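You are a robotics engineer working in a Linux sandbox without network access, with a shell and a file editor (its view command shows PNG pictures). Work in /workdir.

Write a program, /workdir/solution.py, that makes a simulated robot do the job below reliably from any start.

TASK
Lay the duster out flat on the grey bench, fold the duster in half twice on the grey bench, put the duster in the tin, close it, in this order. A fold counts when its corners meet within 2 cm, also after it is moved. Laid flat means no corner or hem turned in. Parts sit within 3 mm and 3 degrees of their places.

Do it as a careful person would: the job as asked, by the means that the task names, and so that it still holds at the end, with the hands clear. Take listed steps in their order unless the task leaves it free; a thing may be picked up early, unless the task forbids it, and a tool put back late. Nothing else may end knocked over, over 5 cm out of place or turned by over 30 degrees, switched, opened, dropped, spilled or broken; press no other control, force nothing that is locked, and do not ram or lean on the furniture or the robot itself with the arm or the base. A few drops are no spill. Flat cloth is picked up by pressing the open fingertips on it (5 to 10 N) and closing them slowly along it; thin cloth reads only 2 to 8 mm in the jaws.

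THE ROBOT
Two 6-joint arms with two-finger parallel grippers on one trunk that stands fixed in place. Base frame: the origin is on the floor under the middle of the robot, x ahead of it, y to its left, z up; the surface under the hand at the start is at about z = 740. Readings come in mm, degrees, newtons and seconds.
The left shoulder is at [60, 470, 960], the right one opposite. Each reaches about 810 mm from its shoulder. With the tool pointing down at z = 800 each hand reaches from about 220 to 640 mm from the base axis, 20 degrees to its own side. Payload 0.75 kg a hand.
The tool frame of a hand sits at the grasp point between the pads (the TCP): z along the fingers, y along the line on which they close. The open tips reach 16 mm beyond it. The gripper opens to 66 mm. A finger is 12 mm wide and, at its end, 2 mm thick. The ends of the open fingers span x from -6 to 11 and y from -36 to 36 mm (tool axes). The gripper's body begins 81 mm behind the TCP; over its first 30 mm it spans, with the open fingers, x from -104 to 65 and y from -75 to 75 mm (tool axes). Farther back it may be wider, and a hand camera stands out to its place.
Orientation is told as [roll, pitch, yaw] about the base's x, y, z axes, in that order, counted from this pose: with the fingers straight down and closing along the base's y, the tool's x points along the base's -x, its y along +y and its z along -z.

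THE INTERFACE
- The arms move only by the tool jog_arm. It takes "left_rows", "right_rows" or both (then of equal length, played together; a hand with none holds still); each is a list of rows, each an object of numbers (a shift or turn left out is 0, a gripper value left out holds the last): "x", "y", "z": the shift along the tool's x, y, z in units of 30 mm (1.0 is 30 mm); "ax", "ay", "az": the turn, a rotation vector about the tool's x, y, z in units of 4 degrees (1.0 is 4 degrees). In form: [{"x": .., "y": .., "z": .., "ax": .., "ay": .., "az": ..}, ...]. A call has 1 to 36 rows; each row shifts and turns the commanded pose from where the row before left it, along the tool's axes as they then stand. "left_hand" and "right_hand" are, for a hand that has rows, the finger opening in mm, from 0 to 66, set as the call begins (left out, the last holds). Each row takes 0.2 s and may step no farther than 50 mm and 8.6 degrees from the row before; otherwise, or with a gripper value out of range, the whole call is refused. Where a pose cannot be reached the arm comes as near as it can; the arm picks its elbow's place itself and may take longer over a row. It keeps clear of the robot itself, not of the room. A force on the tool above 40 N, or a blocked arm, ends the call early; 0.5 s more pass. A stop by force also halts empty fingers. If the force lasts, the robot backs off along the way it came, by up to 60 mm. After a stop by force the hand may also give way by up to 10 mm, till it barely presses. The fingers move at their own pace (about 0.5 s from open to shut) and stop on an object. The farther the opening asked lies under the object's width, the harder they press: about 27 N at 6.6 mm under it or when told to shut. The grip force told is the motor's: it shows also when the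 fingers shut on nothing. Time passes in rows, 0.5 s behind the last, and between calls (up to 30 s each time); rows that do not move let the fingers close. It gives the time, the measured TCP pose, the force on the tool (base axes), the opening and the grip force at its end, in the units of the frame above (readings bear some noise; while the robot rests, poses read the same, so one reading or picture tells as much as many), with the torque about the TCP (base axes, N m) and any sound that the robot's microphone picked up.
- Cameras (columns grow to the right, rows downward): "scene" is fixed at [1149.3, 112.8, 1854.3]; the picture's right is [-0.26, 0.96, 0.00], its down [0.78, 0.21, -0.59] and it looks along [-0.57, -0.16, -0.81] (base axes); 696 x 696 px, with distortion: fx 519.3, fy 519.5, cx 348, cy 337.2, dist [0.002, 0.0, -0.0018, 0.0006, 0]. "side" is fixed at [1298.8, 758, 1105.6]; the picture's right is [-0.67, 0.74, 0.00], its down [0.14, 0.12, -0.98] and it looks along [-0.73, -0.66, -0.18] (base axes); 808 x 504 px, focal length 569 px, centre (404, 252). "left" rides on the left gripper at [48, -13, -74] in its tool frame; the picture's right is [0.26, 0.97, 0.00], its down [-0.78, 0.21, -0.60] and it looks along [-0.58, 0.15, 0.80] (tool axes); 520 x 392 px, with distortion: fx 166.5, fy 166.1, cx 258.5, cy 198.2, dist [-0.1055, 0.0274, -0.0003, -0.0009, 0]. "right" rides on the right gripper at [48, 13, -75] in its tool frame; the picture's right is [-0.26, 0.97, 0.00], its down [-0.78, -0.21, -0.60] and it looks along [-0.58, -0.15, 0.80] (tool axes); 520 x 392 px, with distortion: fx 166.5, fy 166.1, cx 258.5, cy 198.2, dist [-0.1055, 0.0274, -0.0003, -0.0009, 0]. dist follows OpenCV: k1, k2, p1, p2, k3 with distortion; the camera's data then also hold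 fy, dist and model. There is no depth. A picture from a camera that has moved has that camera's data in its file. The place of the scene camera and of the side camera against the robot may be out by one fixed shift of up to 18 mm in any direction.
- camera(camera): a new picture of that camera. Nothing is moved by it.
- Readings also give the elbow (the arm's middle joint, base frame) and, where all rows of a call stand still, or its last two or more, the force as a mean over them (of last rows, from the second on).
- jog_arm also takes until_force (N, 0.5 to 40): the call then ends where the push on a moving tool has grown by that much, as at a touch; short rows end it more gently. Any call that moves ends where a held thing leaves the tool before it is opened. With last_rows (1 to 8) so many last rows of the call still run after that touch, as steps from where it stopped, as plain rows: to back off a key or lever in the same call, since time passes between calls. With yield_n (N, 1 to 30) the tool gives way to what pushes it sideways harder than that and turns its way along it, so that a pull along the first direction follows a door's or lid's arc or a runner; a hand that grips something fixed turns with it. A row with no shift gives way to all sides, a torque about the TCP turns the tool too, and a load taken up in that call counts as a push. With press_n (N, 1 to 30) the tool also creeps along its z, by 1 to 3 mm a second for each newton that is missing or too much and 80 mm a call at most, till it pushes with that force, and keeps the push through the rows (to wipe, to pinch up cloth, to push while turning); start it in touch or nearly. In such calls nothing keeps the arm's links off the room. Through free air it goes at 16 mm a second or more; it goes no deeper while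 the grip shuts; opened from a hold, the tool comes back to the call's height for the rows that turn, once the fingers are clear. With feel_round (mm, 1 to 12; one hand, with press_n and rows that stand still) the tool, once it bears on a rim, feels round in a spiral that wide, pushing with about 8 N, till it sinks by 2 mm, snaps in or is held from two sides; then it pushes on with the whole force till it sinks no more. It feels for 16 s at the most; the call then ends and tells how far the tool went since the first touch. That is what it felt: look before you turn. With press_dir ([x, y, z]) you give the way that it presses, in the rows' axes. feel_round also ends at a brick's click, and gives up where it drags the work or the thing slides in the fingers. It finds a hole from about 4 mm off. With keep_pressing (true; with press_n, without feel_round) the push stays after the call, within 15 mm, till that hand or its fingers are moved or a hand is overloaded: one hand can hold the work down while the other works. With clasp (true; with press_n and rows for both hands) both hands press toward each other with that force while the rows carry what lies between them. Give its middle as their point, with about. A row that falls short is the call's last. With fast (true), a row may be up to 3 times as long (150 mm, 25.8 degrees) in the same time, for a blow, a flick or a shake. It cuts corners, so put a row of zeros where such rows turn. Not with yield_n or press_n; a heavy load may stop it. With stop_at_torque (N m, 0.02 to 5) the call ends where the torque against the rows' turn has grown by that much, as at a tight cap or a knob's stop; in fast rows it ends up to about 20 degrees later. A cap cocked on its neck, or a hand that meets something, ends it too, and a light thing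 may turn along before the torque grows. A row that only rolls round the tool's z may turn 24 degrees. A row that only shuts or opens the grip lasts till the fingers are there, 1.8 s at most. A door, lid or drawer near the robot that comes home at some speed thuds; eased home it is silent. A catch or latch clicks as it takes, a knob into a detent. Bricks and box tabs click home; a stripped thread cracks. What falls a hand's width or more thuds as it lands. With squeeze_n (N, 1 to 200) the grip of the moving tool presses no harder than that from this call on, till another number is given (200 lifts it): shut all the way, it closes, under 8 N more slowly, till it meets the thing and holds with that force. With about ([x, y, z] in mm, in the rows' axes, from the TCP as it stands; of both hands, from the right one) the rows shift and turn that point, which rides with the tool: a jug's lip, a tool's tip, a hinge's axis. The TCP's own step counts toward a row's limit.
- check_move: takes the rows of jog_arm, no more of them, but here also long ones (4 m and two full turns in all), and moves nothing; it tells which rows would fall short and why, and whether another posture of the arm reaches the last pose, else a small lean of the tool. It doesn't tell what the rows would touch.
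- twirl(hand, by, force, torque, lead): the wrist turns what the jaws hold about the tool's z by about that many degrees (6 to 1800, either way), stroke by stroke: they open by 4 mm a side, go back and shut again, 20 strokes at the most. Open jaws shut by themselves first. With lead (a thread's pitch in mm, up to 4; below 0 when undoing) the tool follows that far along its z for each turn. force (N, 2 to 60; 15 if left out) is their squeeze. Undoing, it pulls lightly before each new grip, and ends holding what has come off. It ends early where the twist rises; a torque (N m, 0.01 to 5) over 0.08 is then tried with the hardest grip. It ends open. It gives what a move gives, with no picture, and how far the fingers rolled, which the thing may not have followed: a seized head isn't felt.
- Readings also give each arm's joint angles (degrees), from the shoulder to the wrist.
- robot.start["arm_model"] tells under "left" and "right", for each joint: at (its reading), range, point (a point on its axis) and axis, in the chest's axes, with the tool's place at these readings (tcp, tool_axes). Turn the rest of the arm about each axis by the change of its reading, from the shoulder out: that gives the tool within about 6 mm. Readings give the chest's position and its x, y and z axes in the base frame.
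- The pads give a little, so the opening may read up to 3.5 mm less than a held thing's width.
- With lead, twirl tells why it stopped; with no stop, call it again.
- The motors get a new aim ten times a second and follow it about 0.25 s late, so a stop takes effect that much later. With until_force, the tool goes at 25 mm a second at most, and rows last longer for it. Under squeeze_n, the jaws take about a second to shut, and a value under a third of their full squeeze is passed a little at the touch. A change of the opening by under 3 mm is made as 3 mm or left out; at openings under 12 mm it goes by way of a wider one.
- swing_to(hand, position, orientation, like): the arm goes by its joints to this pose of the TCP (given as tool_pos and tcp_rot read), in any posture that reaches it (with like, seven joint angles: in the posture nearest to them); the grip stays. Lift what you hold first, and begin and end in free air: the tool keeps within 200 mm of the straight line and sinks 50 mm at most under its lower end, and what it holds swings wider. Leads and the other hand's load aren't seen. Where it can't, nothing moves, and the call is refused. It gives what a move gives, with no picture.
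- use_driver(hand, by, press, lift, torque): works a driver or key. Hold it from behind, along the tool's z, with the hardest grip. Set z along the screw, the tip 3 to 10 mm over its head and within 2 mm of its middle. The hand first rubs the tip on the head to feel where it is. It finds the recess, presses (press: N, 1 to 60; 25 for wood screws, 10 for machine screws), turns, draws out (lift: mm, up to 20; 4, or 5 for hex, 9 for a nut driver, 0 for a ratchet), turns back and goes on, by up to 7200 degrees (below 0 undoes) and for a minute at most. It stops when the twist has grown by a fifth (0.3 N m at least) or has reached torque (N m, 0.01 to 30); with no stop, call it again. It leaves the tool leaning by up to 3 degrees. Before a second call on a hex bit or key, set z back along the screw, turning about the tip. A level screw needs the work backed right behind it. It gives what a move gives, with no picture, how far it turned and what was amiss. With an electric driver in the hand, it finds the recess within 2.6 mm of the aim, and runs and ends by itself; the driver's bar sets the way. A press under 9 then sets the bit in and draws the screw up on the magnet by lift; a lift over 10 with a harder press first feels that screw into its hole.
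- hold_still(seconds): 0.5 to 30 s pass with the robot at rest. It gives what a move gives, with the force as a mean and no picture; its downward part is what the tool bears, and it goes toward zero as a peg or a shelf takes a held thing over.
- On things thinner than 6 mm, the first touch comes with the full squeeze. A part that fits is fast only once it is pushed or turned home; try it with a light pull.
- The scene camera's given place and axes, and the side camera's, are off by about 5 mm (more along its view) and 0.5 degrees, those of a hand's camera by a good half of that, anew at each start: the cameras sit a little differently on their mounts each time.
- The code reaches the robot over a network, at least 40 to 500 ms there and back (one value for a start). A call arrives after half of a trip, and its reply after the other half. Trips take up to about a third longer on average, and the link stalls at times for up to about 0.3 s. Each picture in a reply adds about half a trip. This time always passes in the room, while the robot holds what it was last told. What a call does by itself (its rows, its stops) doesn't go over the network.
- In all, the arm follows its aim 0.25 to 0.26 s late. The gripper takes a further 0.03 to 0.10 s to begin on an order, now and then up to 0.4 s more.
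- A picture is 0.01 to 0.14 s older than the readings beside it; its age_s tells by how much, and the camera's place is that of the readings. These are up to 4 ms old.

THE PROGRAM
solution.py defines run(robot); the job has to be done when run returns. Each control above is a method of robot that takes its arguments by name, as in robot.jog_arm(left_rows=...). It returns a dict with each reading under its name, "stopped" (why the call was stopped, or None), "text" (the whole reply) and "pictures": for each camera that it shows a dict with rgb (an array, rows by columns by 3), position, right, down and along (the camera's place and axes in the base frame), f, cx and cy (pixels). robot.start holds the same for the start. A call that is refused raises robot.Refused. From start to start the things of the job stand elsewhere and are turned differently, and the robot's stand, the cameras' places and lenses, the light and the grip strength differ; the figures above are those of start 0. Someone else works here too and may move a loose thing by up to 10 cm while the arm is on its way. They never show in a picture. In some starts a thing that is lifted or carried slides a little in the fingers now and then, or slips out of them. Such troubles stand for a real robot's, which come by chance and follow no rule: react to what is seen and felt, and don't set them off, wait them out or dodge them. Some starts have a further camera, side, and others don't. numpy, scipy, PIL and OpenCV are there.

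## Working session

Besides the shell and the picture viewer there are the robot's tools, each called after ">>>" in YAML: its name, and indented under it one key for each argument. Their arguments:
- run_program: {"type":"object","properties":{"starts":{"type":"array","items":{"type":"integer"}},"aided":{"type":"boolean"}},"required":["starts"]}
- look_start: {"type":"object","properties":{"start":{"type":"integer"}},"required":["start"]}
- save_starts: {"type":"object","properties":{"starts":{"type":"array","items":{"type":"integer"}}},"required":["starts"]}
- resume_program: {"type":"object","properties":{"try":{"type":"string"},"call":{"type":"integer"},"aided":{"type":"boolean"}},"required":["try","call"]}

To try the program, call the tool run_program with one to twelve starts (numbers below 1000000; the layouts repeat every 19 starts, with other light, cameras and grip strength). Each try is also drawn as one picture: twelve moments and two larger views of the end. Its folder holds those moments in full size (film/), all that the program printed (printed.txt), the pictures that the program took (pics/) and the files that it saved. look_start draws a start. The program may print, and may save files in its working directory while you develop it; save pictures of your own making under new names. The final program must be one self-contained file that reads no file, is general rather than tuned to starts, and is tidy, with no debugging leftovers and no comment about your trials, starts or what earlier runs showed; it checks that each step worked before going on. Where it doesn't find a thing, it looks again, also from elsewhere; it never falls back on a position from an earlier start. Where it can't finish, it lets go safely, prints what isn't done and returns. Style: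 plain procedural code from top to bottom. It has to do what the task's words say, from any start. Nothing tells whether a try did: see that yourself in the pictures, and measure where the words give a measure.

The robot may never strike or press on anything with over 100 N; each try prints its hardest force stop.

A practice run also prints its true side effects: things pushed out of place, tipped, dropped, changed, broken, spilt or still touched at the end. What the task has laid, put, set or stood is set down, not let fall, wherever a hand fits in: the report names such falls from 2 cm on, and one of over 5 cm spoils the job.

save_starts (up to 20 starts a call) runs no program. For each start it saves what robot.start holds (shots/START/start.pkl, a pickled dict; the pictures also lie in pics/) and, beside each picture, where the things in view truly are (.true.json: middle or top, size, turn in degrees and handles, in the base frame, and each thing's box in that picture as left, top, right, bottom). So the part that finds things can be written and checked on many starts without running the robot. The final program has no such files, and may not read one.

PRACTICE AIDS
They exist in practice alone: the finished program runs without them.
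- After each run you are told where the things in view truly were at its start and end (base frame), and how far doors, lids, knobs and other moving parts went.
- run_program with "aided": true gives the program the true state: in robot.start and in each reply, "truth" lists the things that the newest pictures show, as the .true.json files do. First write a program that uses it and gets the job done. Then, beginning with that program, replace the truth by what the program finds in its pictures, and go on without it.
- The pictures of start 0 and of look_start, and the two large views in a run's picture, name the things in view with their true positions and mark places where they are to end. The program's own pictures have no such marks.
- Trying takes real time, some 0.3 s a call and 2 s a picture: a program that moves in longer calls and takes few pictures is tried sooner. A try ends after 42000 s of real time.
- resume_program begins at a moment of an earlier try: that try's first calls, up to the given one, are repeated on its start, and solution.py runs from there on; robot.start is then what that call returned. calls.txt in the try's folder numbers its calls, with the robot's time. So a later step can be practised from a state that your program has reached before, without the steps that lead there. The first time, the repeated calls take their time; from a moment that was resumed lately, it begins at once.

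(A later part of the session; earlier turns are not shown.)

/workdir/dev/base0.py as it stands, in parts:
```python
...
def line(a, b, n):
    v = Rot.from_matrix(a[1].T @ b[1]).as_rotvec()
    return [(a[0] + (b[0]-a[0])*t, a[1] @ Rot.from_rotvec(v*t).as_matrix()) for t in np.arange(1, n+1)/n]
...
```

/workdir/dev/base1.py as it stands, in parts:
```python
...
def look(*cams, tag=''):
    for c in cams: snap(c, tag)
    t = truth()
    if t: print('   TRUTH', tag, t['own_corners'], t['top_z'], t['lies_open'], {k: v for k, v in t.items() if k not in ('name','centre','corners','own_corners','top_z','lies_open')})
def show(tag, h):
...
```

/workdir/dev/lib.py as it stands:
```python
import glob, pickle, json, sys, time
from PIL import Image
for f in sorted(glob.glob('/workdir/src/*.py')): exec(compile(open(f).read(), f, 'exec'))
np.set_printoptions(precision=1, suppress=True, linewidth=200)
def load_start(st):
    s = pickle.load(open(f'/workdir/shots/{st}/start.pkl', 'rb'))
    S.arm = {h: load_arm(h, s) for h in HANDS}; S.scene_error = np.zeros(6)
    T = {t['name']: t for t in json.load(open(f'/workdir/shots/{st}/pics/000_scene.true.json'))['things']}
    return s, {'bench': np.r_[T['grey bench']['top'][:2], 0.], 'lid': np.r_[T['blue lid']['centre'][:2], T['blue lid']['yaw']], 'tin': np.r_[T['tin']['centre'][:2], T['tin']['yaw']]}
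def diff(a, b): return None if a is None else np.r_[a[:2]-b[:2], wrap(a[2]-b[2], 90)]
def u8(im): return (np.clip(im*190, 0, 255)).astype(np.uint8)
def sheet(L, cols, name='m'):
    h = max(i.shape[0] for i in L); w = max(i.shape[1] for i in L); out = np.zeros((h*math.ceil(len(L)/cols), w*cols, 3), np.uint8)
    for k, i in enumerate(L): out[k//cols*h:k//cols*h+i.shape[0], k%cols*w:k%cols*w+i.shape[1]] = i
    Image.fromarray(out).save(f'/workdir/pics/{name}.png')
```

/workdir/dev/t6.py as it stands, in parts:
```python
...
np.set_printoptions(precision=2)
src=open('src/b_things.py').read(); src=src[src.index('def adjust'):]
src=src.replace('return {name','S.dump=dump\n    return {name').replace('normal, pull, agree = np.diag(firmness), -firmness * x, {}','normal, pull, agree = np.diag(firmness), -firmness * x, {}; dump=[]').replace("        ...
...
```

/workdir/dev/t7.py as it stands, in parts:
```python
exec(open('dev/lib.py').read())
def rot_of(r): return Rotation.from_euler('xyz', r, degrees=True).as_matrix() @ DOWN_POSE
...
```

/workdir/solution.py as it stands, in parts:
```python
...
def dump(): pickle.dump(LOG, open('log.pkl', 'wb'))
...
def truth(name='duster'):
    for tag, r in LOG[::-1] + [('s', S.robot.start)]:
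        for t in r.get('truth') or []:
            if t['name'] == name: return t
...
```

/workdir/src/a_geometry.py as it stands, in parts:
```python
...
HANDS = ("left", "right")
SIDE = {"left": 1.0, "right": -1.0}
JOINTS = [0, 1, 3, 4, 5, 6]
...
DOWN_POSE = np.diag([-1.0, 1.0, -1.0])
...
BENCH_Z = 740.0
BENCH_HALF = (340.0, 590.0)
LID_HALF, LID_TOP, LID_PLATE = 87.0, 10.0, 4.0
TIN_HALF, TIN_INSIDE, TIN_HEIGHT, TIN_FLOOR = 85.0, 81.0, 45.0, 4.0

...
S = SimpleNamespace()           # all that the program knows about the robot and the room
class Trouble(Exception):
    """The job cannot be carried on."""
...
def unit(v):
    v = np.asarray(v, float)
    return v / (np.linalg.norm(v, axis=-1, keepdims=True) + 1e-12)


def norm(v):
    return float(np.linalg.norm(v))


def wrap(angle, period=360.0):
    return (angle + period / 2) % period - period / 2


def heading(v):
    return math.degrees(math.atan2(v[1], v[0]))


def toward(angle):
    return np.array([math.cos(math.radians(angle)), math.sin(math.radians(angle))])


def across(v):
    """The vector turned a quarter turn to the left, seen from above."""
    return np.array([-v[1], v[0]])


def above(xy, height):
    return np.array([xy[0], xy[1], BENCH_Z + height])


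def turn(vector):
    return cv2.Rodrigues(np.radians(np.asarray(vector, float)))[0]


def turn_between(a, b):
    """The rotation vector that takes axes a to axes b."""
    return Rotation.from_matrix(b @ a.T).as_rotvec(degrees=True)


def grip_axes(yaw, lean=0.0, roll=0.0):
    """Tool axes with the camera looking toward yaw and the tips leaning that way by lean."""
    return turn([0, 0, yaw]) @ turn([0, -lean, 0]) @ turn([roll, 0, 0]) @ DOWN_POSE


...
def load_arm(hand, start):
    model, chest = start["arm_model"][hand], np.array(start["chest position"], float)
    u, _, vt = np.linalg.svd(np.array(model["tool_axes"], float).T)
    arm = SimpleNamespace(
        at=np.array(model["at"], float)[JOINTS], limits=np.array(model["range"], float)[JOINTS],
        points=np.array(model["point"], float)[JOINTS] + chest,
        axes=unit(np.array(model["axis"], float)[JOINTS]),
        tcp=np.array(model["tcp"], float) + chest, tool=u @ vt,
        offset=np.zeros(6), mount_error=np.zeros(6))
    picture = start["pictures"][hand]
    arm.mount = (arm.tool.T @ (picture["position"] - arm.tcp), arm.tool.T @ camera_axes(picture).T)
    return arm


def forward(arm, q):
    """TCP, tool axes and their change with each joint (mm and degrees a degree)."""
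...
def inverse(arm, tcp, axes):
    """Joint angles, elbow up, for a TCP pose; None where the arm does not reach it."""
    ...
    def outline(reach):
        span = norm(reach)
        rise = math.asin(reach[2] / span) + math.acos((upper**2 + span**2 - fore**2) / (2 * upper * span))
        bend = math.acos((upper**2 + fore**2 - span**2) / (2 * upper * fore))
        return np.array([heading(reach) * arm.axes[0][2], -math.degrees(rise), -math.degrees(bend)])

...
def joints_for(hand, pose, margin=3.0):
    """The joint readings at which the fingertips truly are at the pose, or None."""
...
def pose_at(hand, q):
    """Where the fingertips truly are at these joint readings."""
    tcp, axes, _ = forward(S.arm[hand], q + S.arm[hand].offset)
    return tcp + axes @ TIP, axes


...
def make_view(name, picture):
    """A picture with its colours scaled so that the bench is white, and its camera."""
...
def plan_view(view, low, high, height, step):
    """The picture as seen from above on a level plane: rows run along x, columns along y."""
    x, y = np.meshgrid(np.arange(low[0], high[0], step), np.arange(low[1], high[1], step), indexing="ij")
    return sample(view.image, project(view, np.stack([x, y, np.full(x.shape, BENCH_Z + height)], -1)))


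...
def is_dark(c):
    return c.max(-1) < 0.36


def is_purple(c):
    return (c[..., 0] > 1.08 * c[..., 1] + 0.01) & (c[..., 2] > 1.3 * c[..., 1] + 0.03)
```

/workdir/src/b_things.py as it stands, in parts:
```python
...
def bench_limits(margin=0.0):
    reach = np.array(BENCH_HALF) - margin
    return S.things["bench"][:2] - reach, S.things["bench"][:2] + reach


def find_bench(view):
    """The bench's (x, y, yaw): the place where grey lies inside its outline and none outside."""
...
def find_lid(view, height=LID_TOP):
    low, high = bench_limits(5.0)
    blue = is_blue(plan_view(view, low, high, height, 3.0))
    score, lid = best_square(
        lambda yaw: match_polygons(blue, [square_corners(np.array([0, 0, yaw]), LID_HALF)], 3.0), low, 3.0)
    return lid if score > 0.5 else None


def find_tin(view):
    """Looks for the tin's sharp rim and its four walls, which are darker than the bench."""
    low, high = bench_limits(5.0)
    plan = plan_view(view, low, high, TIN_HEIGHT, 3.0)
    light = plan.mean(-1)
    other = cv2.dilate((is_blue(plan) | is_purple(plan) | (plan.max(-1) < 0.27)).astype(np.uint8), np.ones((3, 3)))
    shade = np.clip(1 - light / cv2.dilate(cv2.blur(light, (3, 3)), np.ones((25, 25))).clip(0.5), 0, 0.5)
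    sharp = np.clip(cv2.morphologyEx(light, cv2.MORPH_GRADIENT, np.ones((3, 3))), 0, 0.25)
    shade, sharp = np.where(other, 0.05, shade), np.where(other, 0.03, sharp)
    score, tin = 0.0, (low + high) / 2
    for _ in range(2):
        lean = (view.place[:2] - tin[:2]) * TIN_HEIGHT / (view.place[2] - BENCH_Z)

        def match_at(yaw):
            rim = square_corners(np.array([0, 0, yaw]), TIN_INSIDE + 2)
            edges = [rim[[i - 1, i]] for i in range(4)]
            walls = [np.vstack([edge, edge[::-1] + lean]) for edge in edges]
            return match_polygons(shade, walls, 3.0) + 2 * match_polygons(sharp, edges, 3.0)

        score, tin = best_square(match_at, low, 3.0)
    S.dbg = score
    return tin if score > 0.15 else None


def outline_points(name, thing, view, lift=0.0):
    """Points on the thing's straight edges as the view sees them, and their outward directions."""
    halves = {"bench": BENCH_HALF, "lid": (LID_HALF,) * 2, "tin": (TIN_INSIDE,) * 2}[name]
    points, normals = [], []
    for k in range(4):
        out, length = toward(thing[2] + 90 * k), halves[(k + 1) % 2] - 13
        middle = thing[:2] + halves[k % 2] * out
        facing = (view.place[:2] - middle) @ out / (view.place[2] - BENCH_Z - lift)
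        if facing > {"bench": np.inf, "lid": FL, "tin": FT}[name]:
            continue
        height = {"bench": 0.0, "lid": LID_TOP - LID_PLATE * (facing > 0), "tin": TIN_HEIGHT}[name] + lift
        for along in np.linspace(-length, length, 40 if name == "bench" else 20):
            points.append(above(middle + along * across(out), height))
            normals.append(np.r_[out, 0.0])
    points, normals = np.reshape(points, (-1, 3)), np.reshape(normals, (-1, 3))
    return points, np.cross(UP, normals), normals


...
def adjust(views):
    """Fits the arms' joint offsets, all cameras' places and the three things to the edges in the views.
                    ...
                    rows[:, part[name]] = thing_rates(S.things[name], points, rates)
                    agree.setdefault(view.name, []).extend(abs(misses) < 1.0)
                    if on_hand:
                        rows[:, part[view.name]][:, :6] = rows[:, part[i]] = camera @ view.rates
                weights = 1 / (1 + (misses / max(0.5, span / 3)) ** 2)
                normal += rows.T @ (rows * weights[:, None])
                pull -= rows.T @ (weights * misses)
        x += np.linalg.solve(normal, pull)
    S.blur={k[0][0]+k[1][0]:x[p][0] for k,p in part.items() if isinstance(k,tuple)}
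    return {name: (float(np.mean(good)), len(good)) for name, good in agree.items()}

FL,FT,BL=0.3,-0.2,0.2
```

View /workdir/pics/m.png

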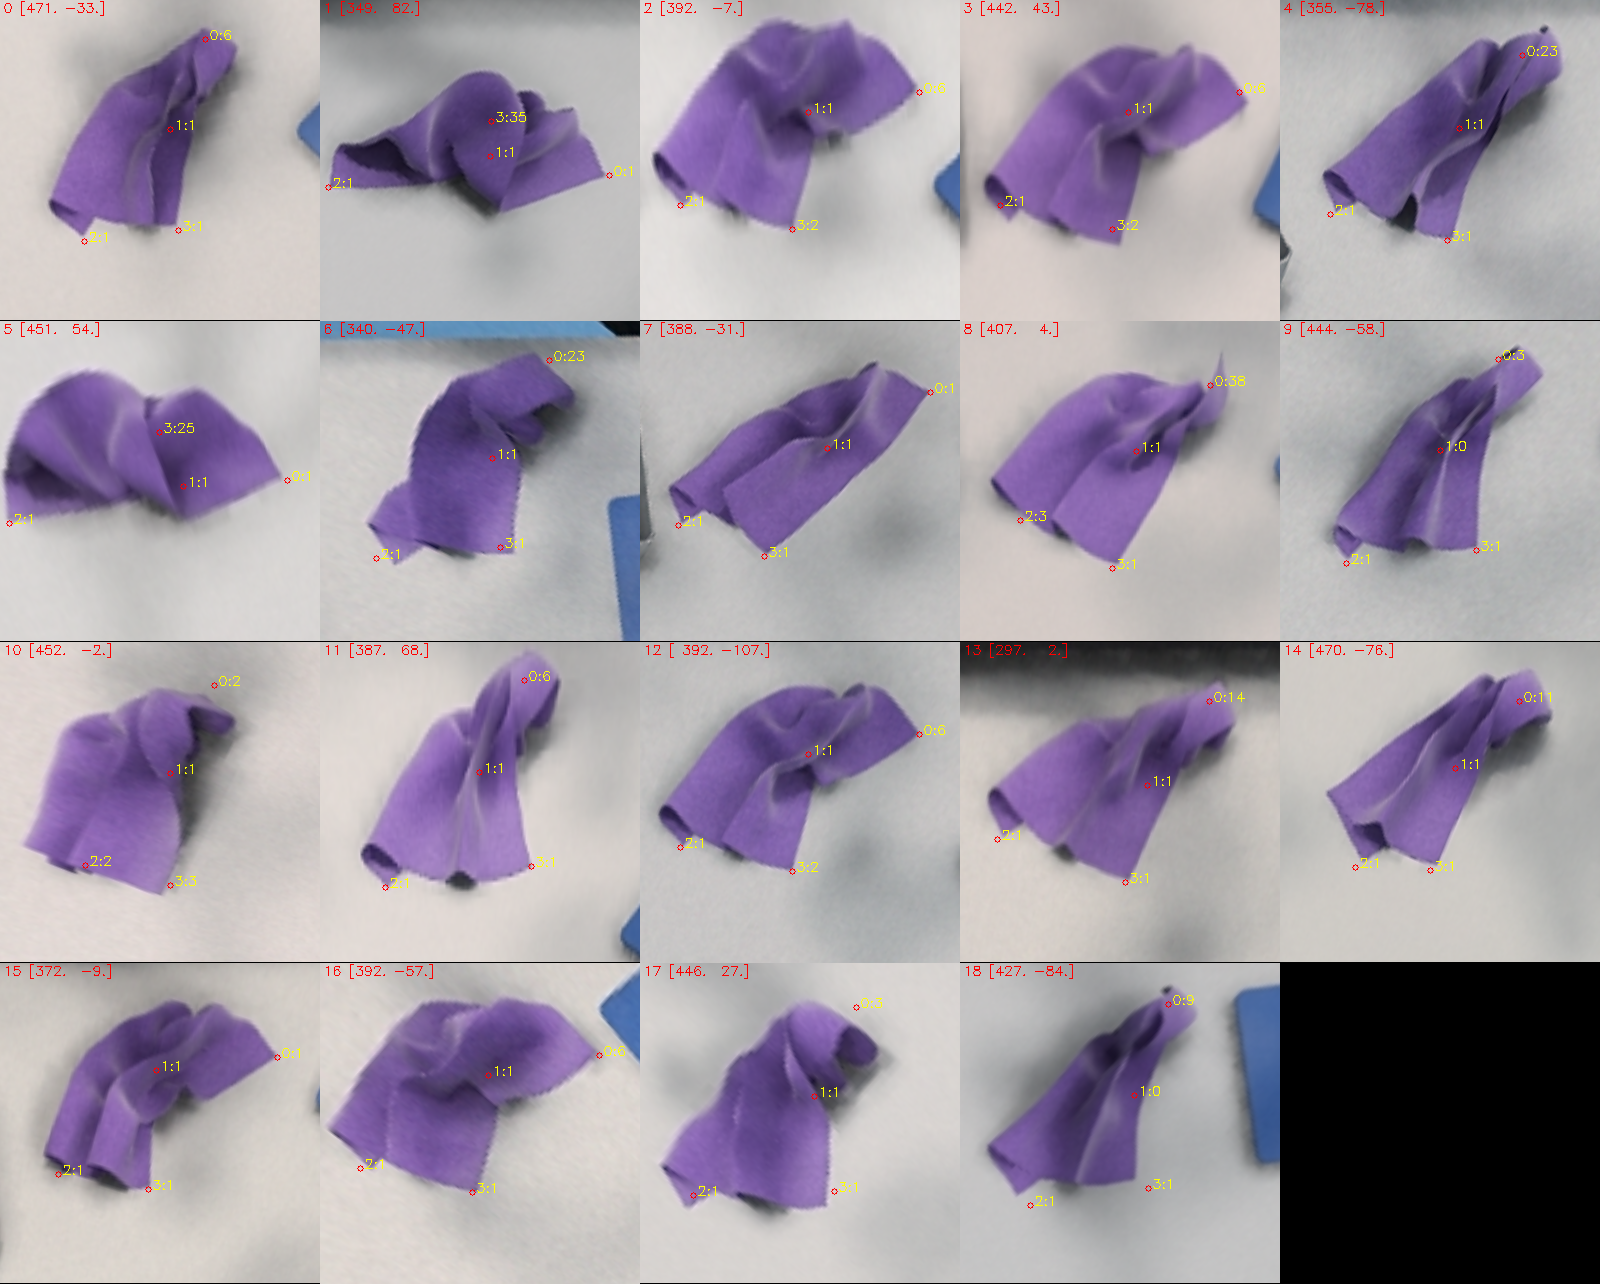

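```bash
cd /workdir; python3 - <<'E'
import re
a=open('src/a_geometry.py').read()
a=a.replace('BENCH_HALF = (340.0, 590.0)','BENCH_HALF = (342.0, 592.0)').replace('LID_HALF, LID_TOP, LID_PLATE = 87.0, 10.0, 4.0','LID_HALF, LID_TOP, LID_PLATE = 87.0, 9.0, 4.0').replace('85.0, 81.0, 45.0, 4.0','85.0, 82.0, 43.5, 4.0\nDUSTER = 240.0')
open('src/a_geometry.py','w').write(a)
b=open('src/b_things.py').read()
b=b.replace('    S.dbg = score\n','').replace('''    S.blur={k[0][0]+k[1][0]:x[p][0] for k,p in part.items() if isinstance(k,tuple)}\n''','').replace('\nFL,FT,BL=0.3,-0.2,0.2\n','').replace('"lid": FL, "tin": FT','"lid": 0.3, "tin": -0.2').replace('[BL]','[0.2]')
open('src/b_things.py','w').write(b)
E
cat > src/c_motion.py <<'E'


# ---------------------------------------------------------------- moving the arms

SAG = np.array([0.0, 0.27, 0.2, 0.6, 0.0, -0.35])       # a joint's reading less its command, without friction
STICK = np.array([0.25, 0.5, 0.42, 0.17, 0.17, 0.25])   # how far a joint trails its command


def take(reply):
    """Stores the readings of a reply."""
    S.reply = reply
    for hand in HANDS:
        arm = S.arm[hand]
        axes = Rotation.from_euler("xyz", reply[hand + "_tcp_rot"], degrees=True).as_matrix() @ DOWN_POSE
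        q = inverse(arm, np.array(reply[hand + "_tool_pos"], float), axes)
        arm.q = np.array(reply[hand + "_joint angles"], float)[JOINTS] if q is None else q
        arm.gap = reply[hand + "_finger_gap"]
        arm.force = np.array(reply.get(hand + "_mean force") or reply[hand + "_wrist_force"], float)
    return reply


def pose_of(hand):
    return pose_at(hand, S.arm[hand].q)


def shifted(pose, by):
    return pose[0] + np.asarray(by, float), pose[1]


def between(a, b, share):
    return a[0] + share * (b[0] - a[0]), turn(share * turn_between(a[1], b[1])) @ a[1]


def rows_between(a, b, step):
    return max(1, math.ceil(norm(b[0] - a[0]) / step), math.ceil(norm(turn_between(a[1], b[1])) / 6.0))


def row_from(a, b):
    shift, spin = a[1].T @ (b[0] - a[0]) / 30, a[1].T @ turn_between(a[1], b[1]) / 4
    return dict(zip(("x", "y", "z", "ax", "ay", "az"), map(float, np.r_[shift, spin])))


def plan_rows(hand, poses):
    """Rows that take the fingertips through the poses, each joint led by as much as it trails."""
    arm, rows = S.arm[hand], []
    command = forward(arm, arm.planned - SAG + STICK * arm.lead)
    for pose in poses:
        q = joints_for(hand, pose, 0.0)
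        if q is None:
            raise Trouble(f"the {hand} hand cannot reach {np.round(pose[0])}")
        arm.lead = np.clip(arm.lead + (q - arm.planned) / 0.08, -1, 1)
        arm.planned, last, command = q, command, forward(arm, q - SAG + STICK * arm.lead)
        rows.append(row_from(last, command))
    return rows


def aim_of(hand):
    return pose_at(hand, S.arm[hand].planned)


def move(paths, step=30.0, grips=None, touching=False, **options):
    """Moves hands together through their lists of poses, step mm to a row. Gives why it was stopped, or None.
    Unless a hand is touching something, its next move starts from where it has got to."""
    paths = {hand: [aim_of(hand)] + (path if isinstance(path, list) else [path]) for hand, path in paths.items()}
    poses = {hand: [] for hand in paths}
    for k in range(1, max(map(len, paths.values()))):
        legs = {hand: (path[min(k, len(path)) - 1], path[min(k, len(path) - 1)]) for hand, path in paths.items()}
        count = max(rows_between(*leg, step) for leg in legs.values())
        for hand, leg in legs.items():
            poses[hand] += [between(*leg, (i + 1) / count) for i in range(count)]
    before = {hand: (S.arm[hand].planned, S.arm[hand].lead) for hand in paths}
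    try:
        rows = {hand: plan_rows(hand, poses[hand]) for hand in paths}
    except Trouble:
        for hand in paths:
            S.arm[hand].planned, S.arm[hand].lead = before[hand]
        raise
    options.update({hand + "_hand": float(gap) for hand, gap in (grips or {}).items()})
    stopped = None
    for first in range(0, max(map(len, rows.values())), 36):
        if not stopped:
            part = {hand + "_rows": rows[hand][first:first + 36] for hand in rows}
            stopped = take(S.robot.jog_arm(**part, **options))["stopped"]
    for hand in paths:
        if stopped or not touching:
            S.arm[hand].planned = S.arm[hand].q
    return stopped


def still(hands, count=1, grips=None, **options):
    """Rows that do not move: for the fingers, for pressing and for a steady force reading."""
    options.update({hand + "_hand": float(gap) for hand, gap in (grips or {}).items()})
    return take(S.robot.jog_arm(**{hand + "_rows": [{}] * count for hand in hands}, **options))


def settle(goals, within=1.5, tries=3):
    """Corrects what the soft joints leave over."""
    for _ in range(tries):
        off = {hand: goal for hand, goal in goals.items() if norm(pose_of(hand)[0] - goal[0]) > within}
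        if not off:
            break
        move(off)


def look(camera):
    return make_view(camera, S.robot.camera(camera=camera)["pictures"][camera])


def reachable(hand, place, yaw, lean=0.0):
    """The pose at the place with that yaw and the least change of the lean that the arm reaches, or None."""
    for more in (0, 8, 16, 24, 32, -10):
        pose = np.asarray(place, float), grip_axes(yaw, lean + more)
        if lean + more <= 46 and joints_for(hand, pose, 6.0) is not None:
            return pose
    return None


def begin(robot):
    S.robot, S.scene_error = robot, np.zeros(6)
    S.arm = {hand: load_arm(hand, robot.start) for hand in HANDS}
    take(robot.start)
    for arm in S.arm.values():
        arm.planned, arm.lead = arm.q, np.zeros(6)


def parked(hand):
    return above((300.0, 330.0 * SIDE[hand]), 260.0), grip_axes(-30.0 * SIDE[hand])


def park(hands=HANDS):
    """Takes the hands up and out of the scene camera's view of the work."""
    paths = {}
    for hand in hands:
        now = aim_of(hand)
        rise = np.r_[0.3 * (parked(hand)[0] - now[0])[:2], max(0.0, BENCH_Z + 150 - now[0][2])]
        paths[hand] = [(now[0] + rise, between(now, parked(hand), 0.3)[1]), parked(hand)]
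    move(paths, 38.0)


def calibrate():
    """Looks at the lid, the tin and the bench from several postures and fits the arms and cameras to them."""
    scene = make_view("scene", S.robot.start["pictures"]["scene"])
    S.things = {"bench": find_bench(scene)}
    S.things.update(lid=find_lid(scene), tin=find_tin(scene))
    views = [scene] + [make_view(hand, S.robot.start["pictures"][hand]) for hand in HANDS]
    for dx, dy, height, yaw, lean in ((0, 0, 195, 0, 0), (0, -60, 145, 85, 0), (20, -40, 145, 0, 25), (0, 40, 125, -90, 0),
                                      (-20, 60, 145, -130, 0), (-60, -120, 145, -30, 10)):
        goals = {}
        for hand, name in zip(HANDS, ("lid", "tin")):
            x, y = min(S.things[name][0], 470.0) + dx, max(SIDE[hand] * S.things[name][1], 260.0) + dy
            goals[hand] = above((x, SIDE[hand] * y), height), grip_axes(SIDE[hand] * yaw, lean)
        move({hand: [goal, goal] for hand, goal in goals.items()}, 38.0)
        views += [look(hand) for hand in HANDS]
    return adjust(views)
E
cat > src/d_cloth.py <<'E'


# ---------------------------------------------------------------- seeing the duster

def footprint(views, low, high, step=1.0):
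    """The duster's outline on the bench: what some view shows as cloth and none as bare bench.
    Gives points 1 mm apart, anticlockwise, and for each whether bare bench was seen beside it."""
    cloth, bare = False, False
    for view in views:
        plan = plan_view(view, low, high, 1.5, step)
        purple = is_purple(plan)
        robot = cv2.dilate((is_dark(plan) & ~purple).astype(np.uint8), np.ones((5, 5))) > 0
        cloth, bare = cloth | purple, bare | ~(purple | robot) & (plan.min(-1) > 0.3)
    mask = cv2.morphologyEx((cloth & ~bare).astype(np.uint8), cv2.MORPH_OPEN, np.ones((2, 2)))
    contours = cv2.findContours(mask, cv2.RETR_EXTERNAL, cv2.CHAIN_APPROX_NONE)[0]
    if not contours or max(map(cv2.contourArea, contours)) * step**2 < 400:
        return None, None
    pixels = max(contours, key=cv2.contourArea)[:, 0, ::-1]
    seen = cv2.dilate(bare.astype(np.uint8), np.ones((5, 5)))[pixels[:, 0], pixels[:, 1]]
    points = gaussian_filter1d(low + step * (pixels - 0.5), 1.0, axis=0, mode="wrap")
    run = np.r_[0, np.cumsum(np.linalg.norm(np.diff(points, axis=0), axis=1))]
    even = np.arange(0, run[-1], 1.0)
    return np.c_[np.interp(even, run, points[:, 0]), np.interp(even, run, points[:, 1])], np.interp(even, run, seen) > 0.5


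def line_through(points):
    """Middle, direction (first to last) and scatter of a row of points."""
    middle = points.mean(0)
    direction = np.linalg.svd(points - middle, full_matrices=False)[2][0]
    direction = direction * np.sign(direction @ (points[-1] - points[0]))
    return middle, direction, float(np.std((points - middle) @ across(direction)))


def find_corners(outline, seen):
    """The outline's pointed places, each with its two hems and how much it looks like a corner lying flat."""
    count, corners = len(outline), []
    back, ahead = unit(np.roll(outline, 14, 0) - outline), unit(np.roll(outline, -14, 0) - outline)
    bend = wrap(np.degrees(np.arctan2(ahead[:, 1], ahead[:, 0]) - np.arctan2(-back[:, 1], -back[:, 0])))
    for i in np.flatnonzero(bend > 35):
        if bend[i] < bend[np.arange(i - 12, i + 13) % count].max() or not seen[np.arange(i - 12, i + 13) % count].all():
            continue
        lines, runs = [], []
        for way in (1, -1):
            points = outline[(i + way * np.arange(5, 200)) % count]
            run = 14
            while run < 190 and line_through(points[:run + 6])[2] < 0.45 + 0.004 * run:
                run += 6
            lines.append(line_through(points[:min(run, 50)]))
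            runs.append(run + 5)
        (p, u, _), (q, v, _) = lines
        angle = wrap(heading(v) - heading(u))
        if not 30 < angle < 140:
            continue
        place = p + u * ((q - p) @ across(v)) / (u @ across(v))
        blunt = float(np.linalg.norm(outline - place, axis=1).min())
        merit = -abs(angle - 90) / 10 - max(0.0, blunt - 2.5) / 2 + min(min(runs), 60) / 30 + min(max(runs), 120) / 120
        corners.append(SimpleNamespace(place=place if blunt < 5 else outline[i], inward=unit(u + v), angle=angle,
                                       runs=runs, blunt=blunt, merit=merit))
    return sorted(corners, key=lambda corner: -corner.merit)
E
cat > dev/t8.py <<'E'
exec(open('dev/lib.py').read())
L=[]
for st in range(19):
    s,T=load_start(st)
    D={t['name']: t for t in json.load(open(f'shots/{st}/pics/000_scene.true.json'))['things']}['duster']
    v=make_view('scene',s['pictures']['scene']); b=find_bench(v); S.things={'bench':b}
    C=np.array(D['own_corners']); c=C[:,:2].mean(0); lo=c-160+(b-T['bench'])[:2]
    o,seen=footprint([v],*bench_limits())
    im=u8(plan_view(v,lo,lo+320,1.5,1.0)).copy(); px=lambda p:tuple(int(a) for a in (p-lo)[::-1])
    for p,s_ in zip(o,seen): cv2.circle(im,px(p),0,(0,255,0) if s_ else (255,0,0))
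    for k in find_corners(o,seen):
        cv2.line(im,px(k.place),px(k.place+15*k.inward),(255,255,0)); cv2.putText(im,f'{k.merit:.1f} {k.angle:.0f}',px(k.place),0,0.4,(255,0,0),1)
    L.append(im)
sheet(L,5)
E
python3 dev/t8.py
```

```text
(no output)
```

View /workdir/pics/m.png

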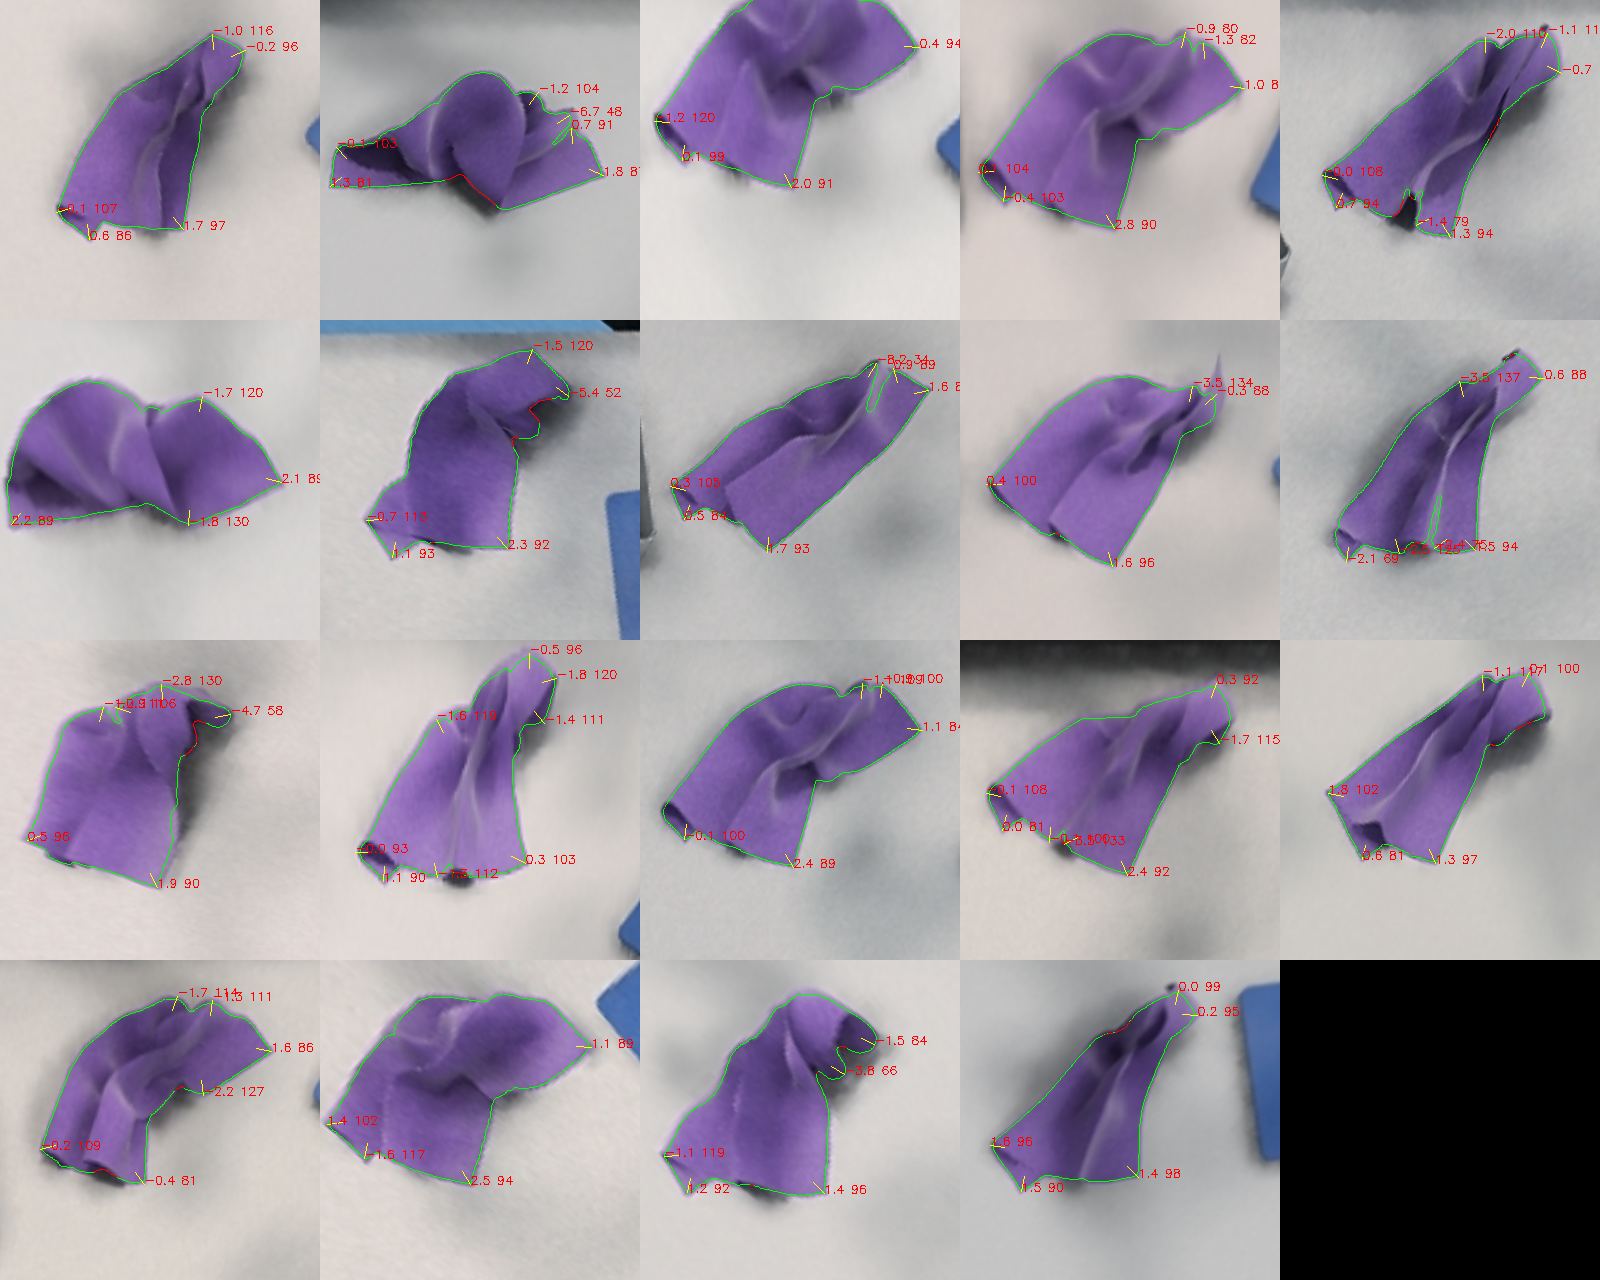

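```bash
cd /workdir; cat > dev/hooks.py <<'E'


# ================================================================ development hooks
import pickle, copy, traceback, base64, zlib, time as _time
np.set_printoptions(precision=1, suppress=True, linewidth=250)
LOG = []
class Spy:
    def __init__(self, robot):
        self.robot, self.start, self.Refused = robot, robot.start, robot.Refused
        self.n = CALL0
        self.truth = {t['name']: t for t in robot.start.get('truth') or []}
    def __getattr__(self, name):
        def call(**kw):
            r = getattr(self.robot, name)(**kw); self.n += 1
            self.truth.update({t['name']: t for t in r.get('truth') or []})
            e = {k: v for k, v in r.items() if k not in ('pictures',)}
            e['pictures'] = {c: {k: v for k, v in p.items() if k != 'rgb'} for c, p in (r.get('pictures') or {}).items()}
            LOG.append(('call', self.n, name, kw, e))
            return r
        return call
CALL0 = 0
def state():
    return copy.deepcopy({k: v for k, v in vars(S).items() if k not in ('robot', 'reply', 'views', 'scene')})
def mark(tag):
    LOG.append(('mark', S.robot.n, tag, state(), copy.deepcopy(S.robot.truth)))
def say(*a):
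    print(f'[{S.robot.n} {S.reply["time"]:.0f}s]', *[f'{x:.1f}' if isinstance(x, float) else x for x in a])
def true_corners():
    return np.array(S.robot.truth['duster']['own_corners'])
def dev_run(robot, body):
    t0 = _time.time(); spy = Spy(robot)
    try:
        body(spy)
    except Exception:
        print(traceback.format_exc()[-900:])
    finally:
        try: mark('end')
        except Exception: pass
        pickle.dump(LOG, open('log.pkl', 'wb')); print('wall', round(_time.time() - t0))
def restore(robot, blob):
    vars(S).update(pickle.loads(zlib.decompress(base64.b64decode(blob)))); S.robot = robot; S.reply = robot.start
def gauge():
    T = S.robot.truth; d = lambda n, k: np.r_[S.things[n][:2] - T[k]['centre'][:2], wrap(S.things[n][2] - T[k]['yaw'], 90)]
    return d('lid', 'blue lid'), d('tin', 'tin')
E
cat > dev/e1.py <<'E'
import random
def pinch_x(hand, pose, opening, force, squeeze):
    down = list(map(float, pose[1].T @ -UP))
    move({hand: shifted(pose, [0, 0, 35])}, grips={hand: opening})
    low = shifted(pose, [0, 0, 9])
    move({hand: low}, 15.0); e0 = norm(pose_of(hand)[0] - low[0]); settle({hand: low}); e1 = norm(pose_of(hand)[0] - low[0])
    move({hand: [shifted(pose, [0, 0, 2])]}, 3.0, touching=True)
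    still([hand], 8, press_n=force, press_dir=down); p = pose_of(hand); f = S.arm[hand].force
    t = S.reply['time']
    still([hand], 6, {hand: 0}, press_n=force, press_dir=down, squeeze_n=squeeze); t = S.reply['time'] - t
    p2 = pose_of(hand); g = S.arm[hand].gap, S.reply[hand + '_grip_force']
    if squeeze < 200: still([hand], 3, {hand: 0}, squeeze_n=200)
    move({hand: shifted(pose, [0, 0, 35])}, 8.0)
    return f'e{e0:.1f}/{e1:.1f} at{p[0]-pose[0]} roll{math.degrees(p[1][2,1]):.1f} F{f[2]:.0f} t{t:.1f} d{p2[0]-p[0]} g{g}>{S.arm[hand].gap},{S.reply[hand+"_grip_force"]}'
def body(robot):
    begin(robot); say(calibrate(), *gauge()); mark('cal'); park()
    rnd = random.Random(int(robot.truth['tin']['centre'][0]))
    combos = [(m, o) for m in ('along', 'across', 'hem', 'edge') for o in (22, 36, 56)]; rnd.shuffle(combos)
    for mode, opening in combos[:9]:
        force, squeeze = rnd.choice((5, 8, 12)), rnd.choice((200, 200, 7))
        scene = look('scene'); C = true_corners()
        corners = [c for c in find_corners(*footprint([scene], *bench_limits())) if np.linalg.norm(C[:, :2] - c.place, axis=1).min() < 20]
        best = None
        for c in corners[:2]:
            a = heading(c.inward)
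            opts = {'along': [(c.place + c.inward * (opening / 2 + 12), a)], 'across': [(c.place + c.inward * (opening / 2 + 12), a + 90)],
                    'edge': [(c.place + c.inward * (opening / 2 - 5), a)],
                    'hem': [(c.place + toward(a + s) * (opening / 2 + 6) + toward(a - s) * 11, a + s) for s in (45, -45)]}[mode]
            for xy, closing in opts:
                for hand in HANDS:
                    for yaw in (wrap(closing + 90), wrap(closing - 90)):
                        for lean in (0, 10, 20, 30):
                            pose = above(xy, 0), grip_axes(yaw, lean)
                            if all(joints_for(hand, shifted(pose, [0, 0, z]), 8) is not None for z in (0, 130)) and -140 < SIDE[hand] * yaw < 90:
                                cost = lean + abs(SIDE[hand] * yaw + 45) / 10 - 20 * c.merit
                                if best is None or cost < best[0]: best = cost, hand, pose, yaw, lean, c
        if best is None: say(mode, 'no way'); continue
        _, hand, pose, yaw, lean, c = best; k = np.linalg.norm(C[:, :2] - c.place, axis=1).argmin()
        move({hand: shifted(pose, [0, 0, 120])}, 38.0, {hand: 66}); v = look(hand)
        near = [d for d in find_corners(*footprint([v], c.place - 120, c.place + 120)) if norm(d.place - c.place) < 15]
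        shift = near[0].place - c.place if near else np.zeros(2)
        pose = shifted(pose, np.r_[shift, 0])
        text = pinch_x(hand, pose, opening, force, squeeze); look(hand); mark('lift')
        say(mode, opening, force, squeeze, hand[0], f'y{yaw:.0f} l{lean} m{c.merit:.1f} s{shift}', text, 'UP', true_corners()[k][2] - 740)
        back = shifted(pose, np.r_[-6 * c.inward, 5])
        move({hand: back}, 10.0); still([hand], 3, {hand: 45}); move({hand: shifted(back, [0, 0, 50])}, 15.0); park([hand])
def run(robot): dev_run(robot, body)
E
cat > dev/build.sh <<'E'
#!/bin/bash
cd /workdir; cat src/*.py dev/hooks.py "$@" > solution.py; python3 -m py_compile solution.py && rm -rf __pycache__
E
chmod +x dev/build.sh; dev/build.sh dev/e1.py
cat > dev/t9.py <<'E'
exec(open('dev/lib.py').read())
for st in range(19):
    s,T=load_start(st); v=make_view('scene',s['pictures']['scene']); S.things={'bench':find_bench(v)}
    print(st,diff(S.things['bench'],T['bench']),diff(find_lid(v),T['lid']),diff(find_tin(v),T['tin']))
E
python3 dev/t9.py
```

```text
0 [10. -2.  0.] [11. -2. -1.] [13.  8.  0.]
1 [  8. -14.   0.] [  6. -22.   0.] [  9. -11.   1.]
2 [56. -4.  0.] [20. -6.  1.] [15.  2.  1.]
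3 [-14.   6.   0.] [-10.   7.  -1.] [-17.   9.  -1.]
4 [18.  2.  0.] [19.  2. -2.] [13.  9. -1.]
5 [ 8. -6.  0.] [16. -8.  0.] [16. -7.  1.]
6 [10. 18.  0.] [11. 22.  2.] [12. 46.  2.]
7 [  4. -16.   0.] [  0. -18.   0.] [  2. -10.  -1.]
8 [10. -4.  0.] [13. -5.  0.] [11.  1.  0.]
9 [ -2. -10.   0.] [  1. -16.   0.] [ 0. -4.  0.]
10 [ -6. -10.   0.] [ -3. -13.   0.] [ -1. -27.   2.]
11 [18.  2.  0.] [17. -4.  1.] [19.  5.  1.]
12 [  8. -12.   0.] [ 10. -16.  -1.] [ 6. -1.  1.]
13 [12. -4.  0.] [ 5. -2. -2.] [ 9. 11.  0.]
14 [ 6. -6.  0.] [ 5. -2.  0.] [0. 3. 0.]
15 [12.  0.  0.] [ 5. -6.  3.] [10. 12.  0.]
16 [24. 18.  0.] [20. 12.  0.] [25. 32. -4.]
17 [-20.  10.   0.] [-13.   5.  -1.] [-21.   2.   0.]
18 [4. 4. 0.] [-4. -5.  1.] [-3. -6.  0.]
```

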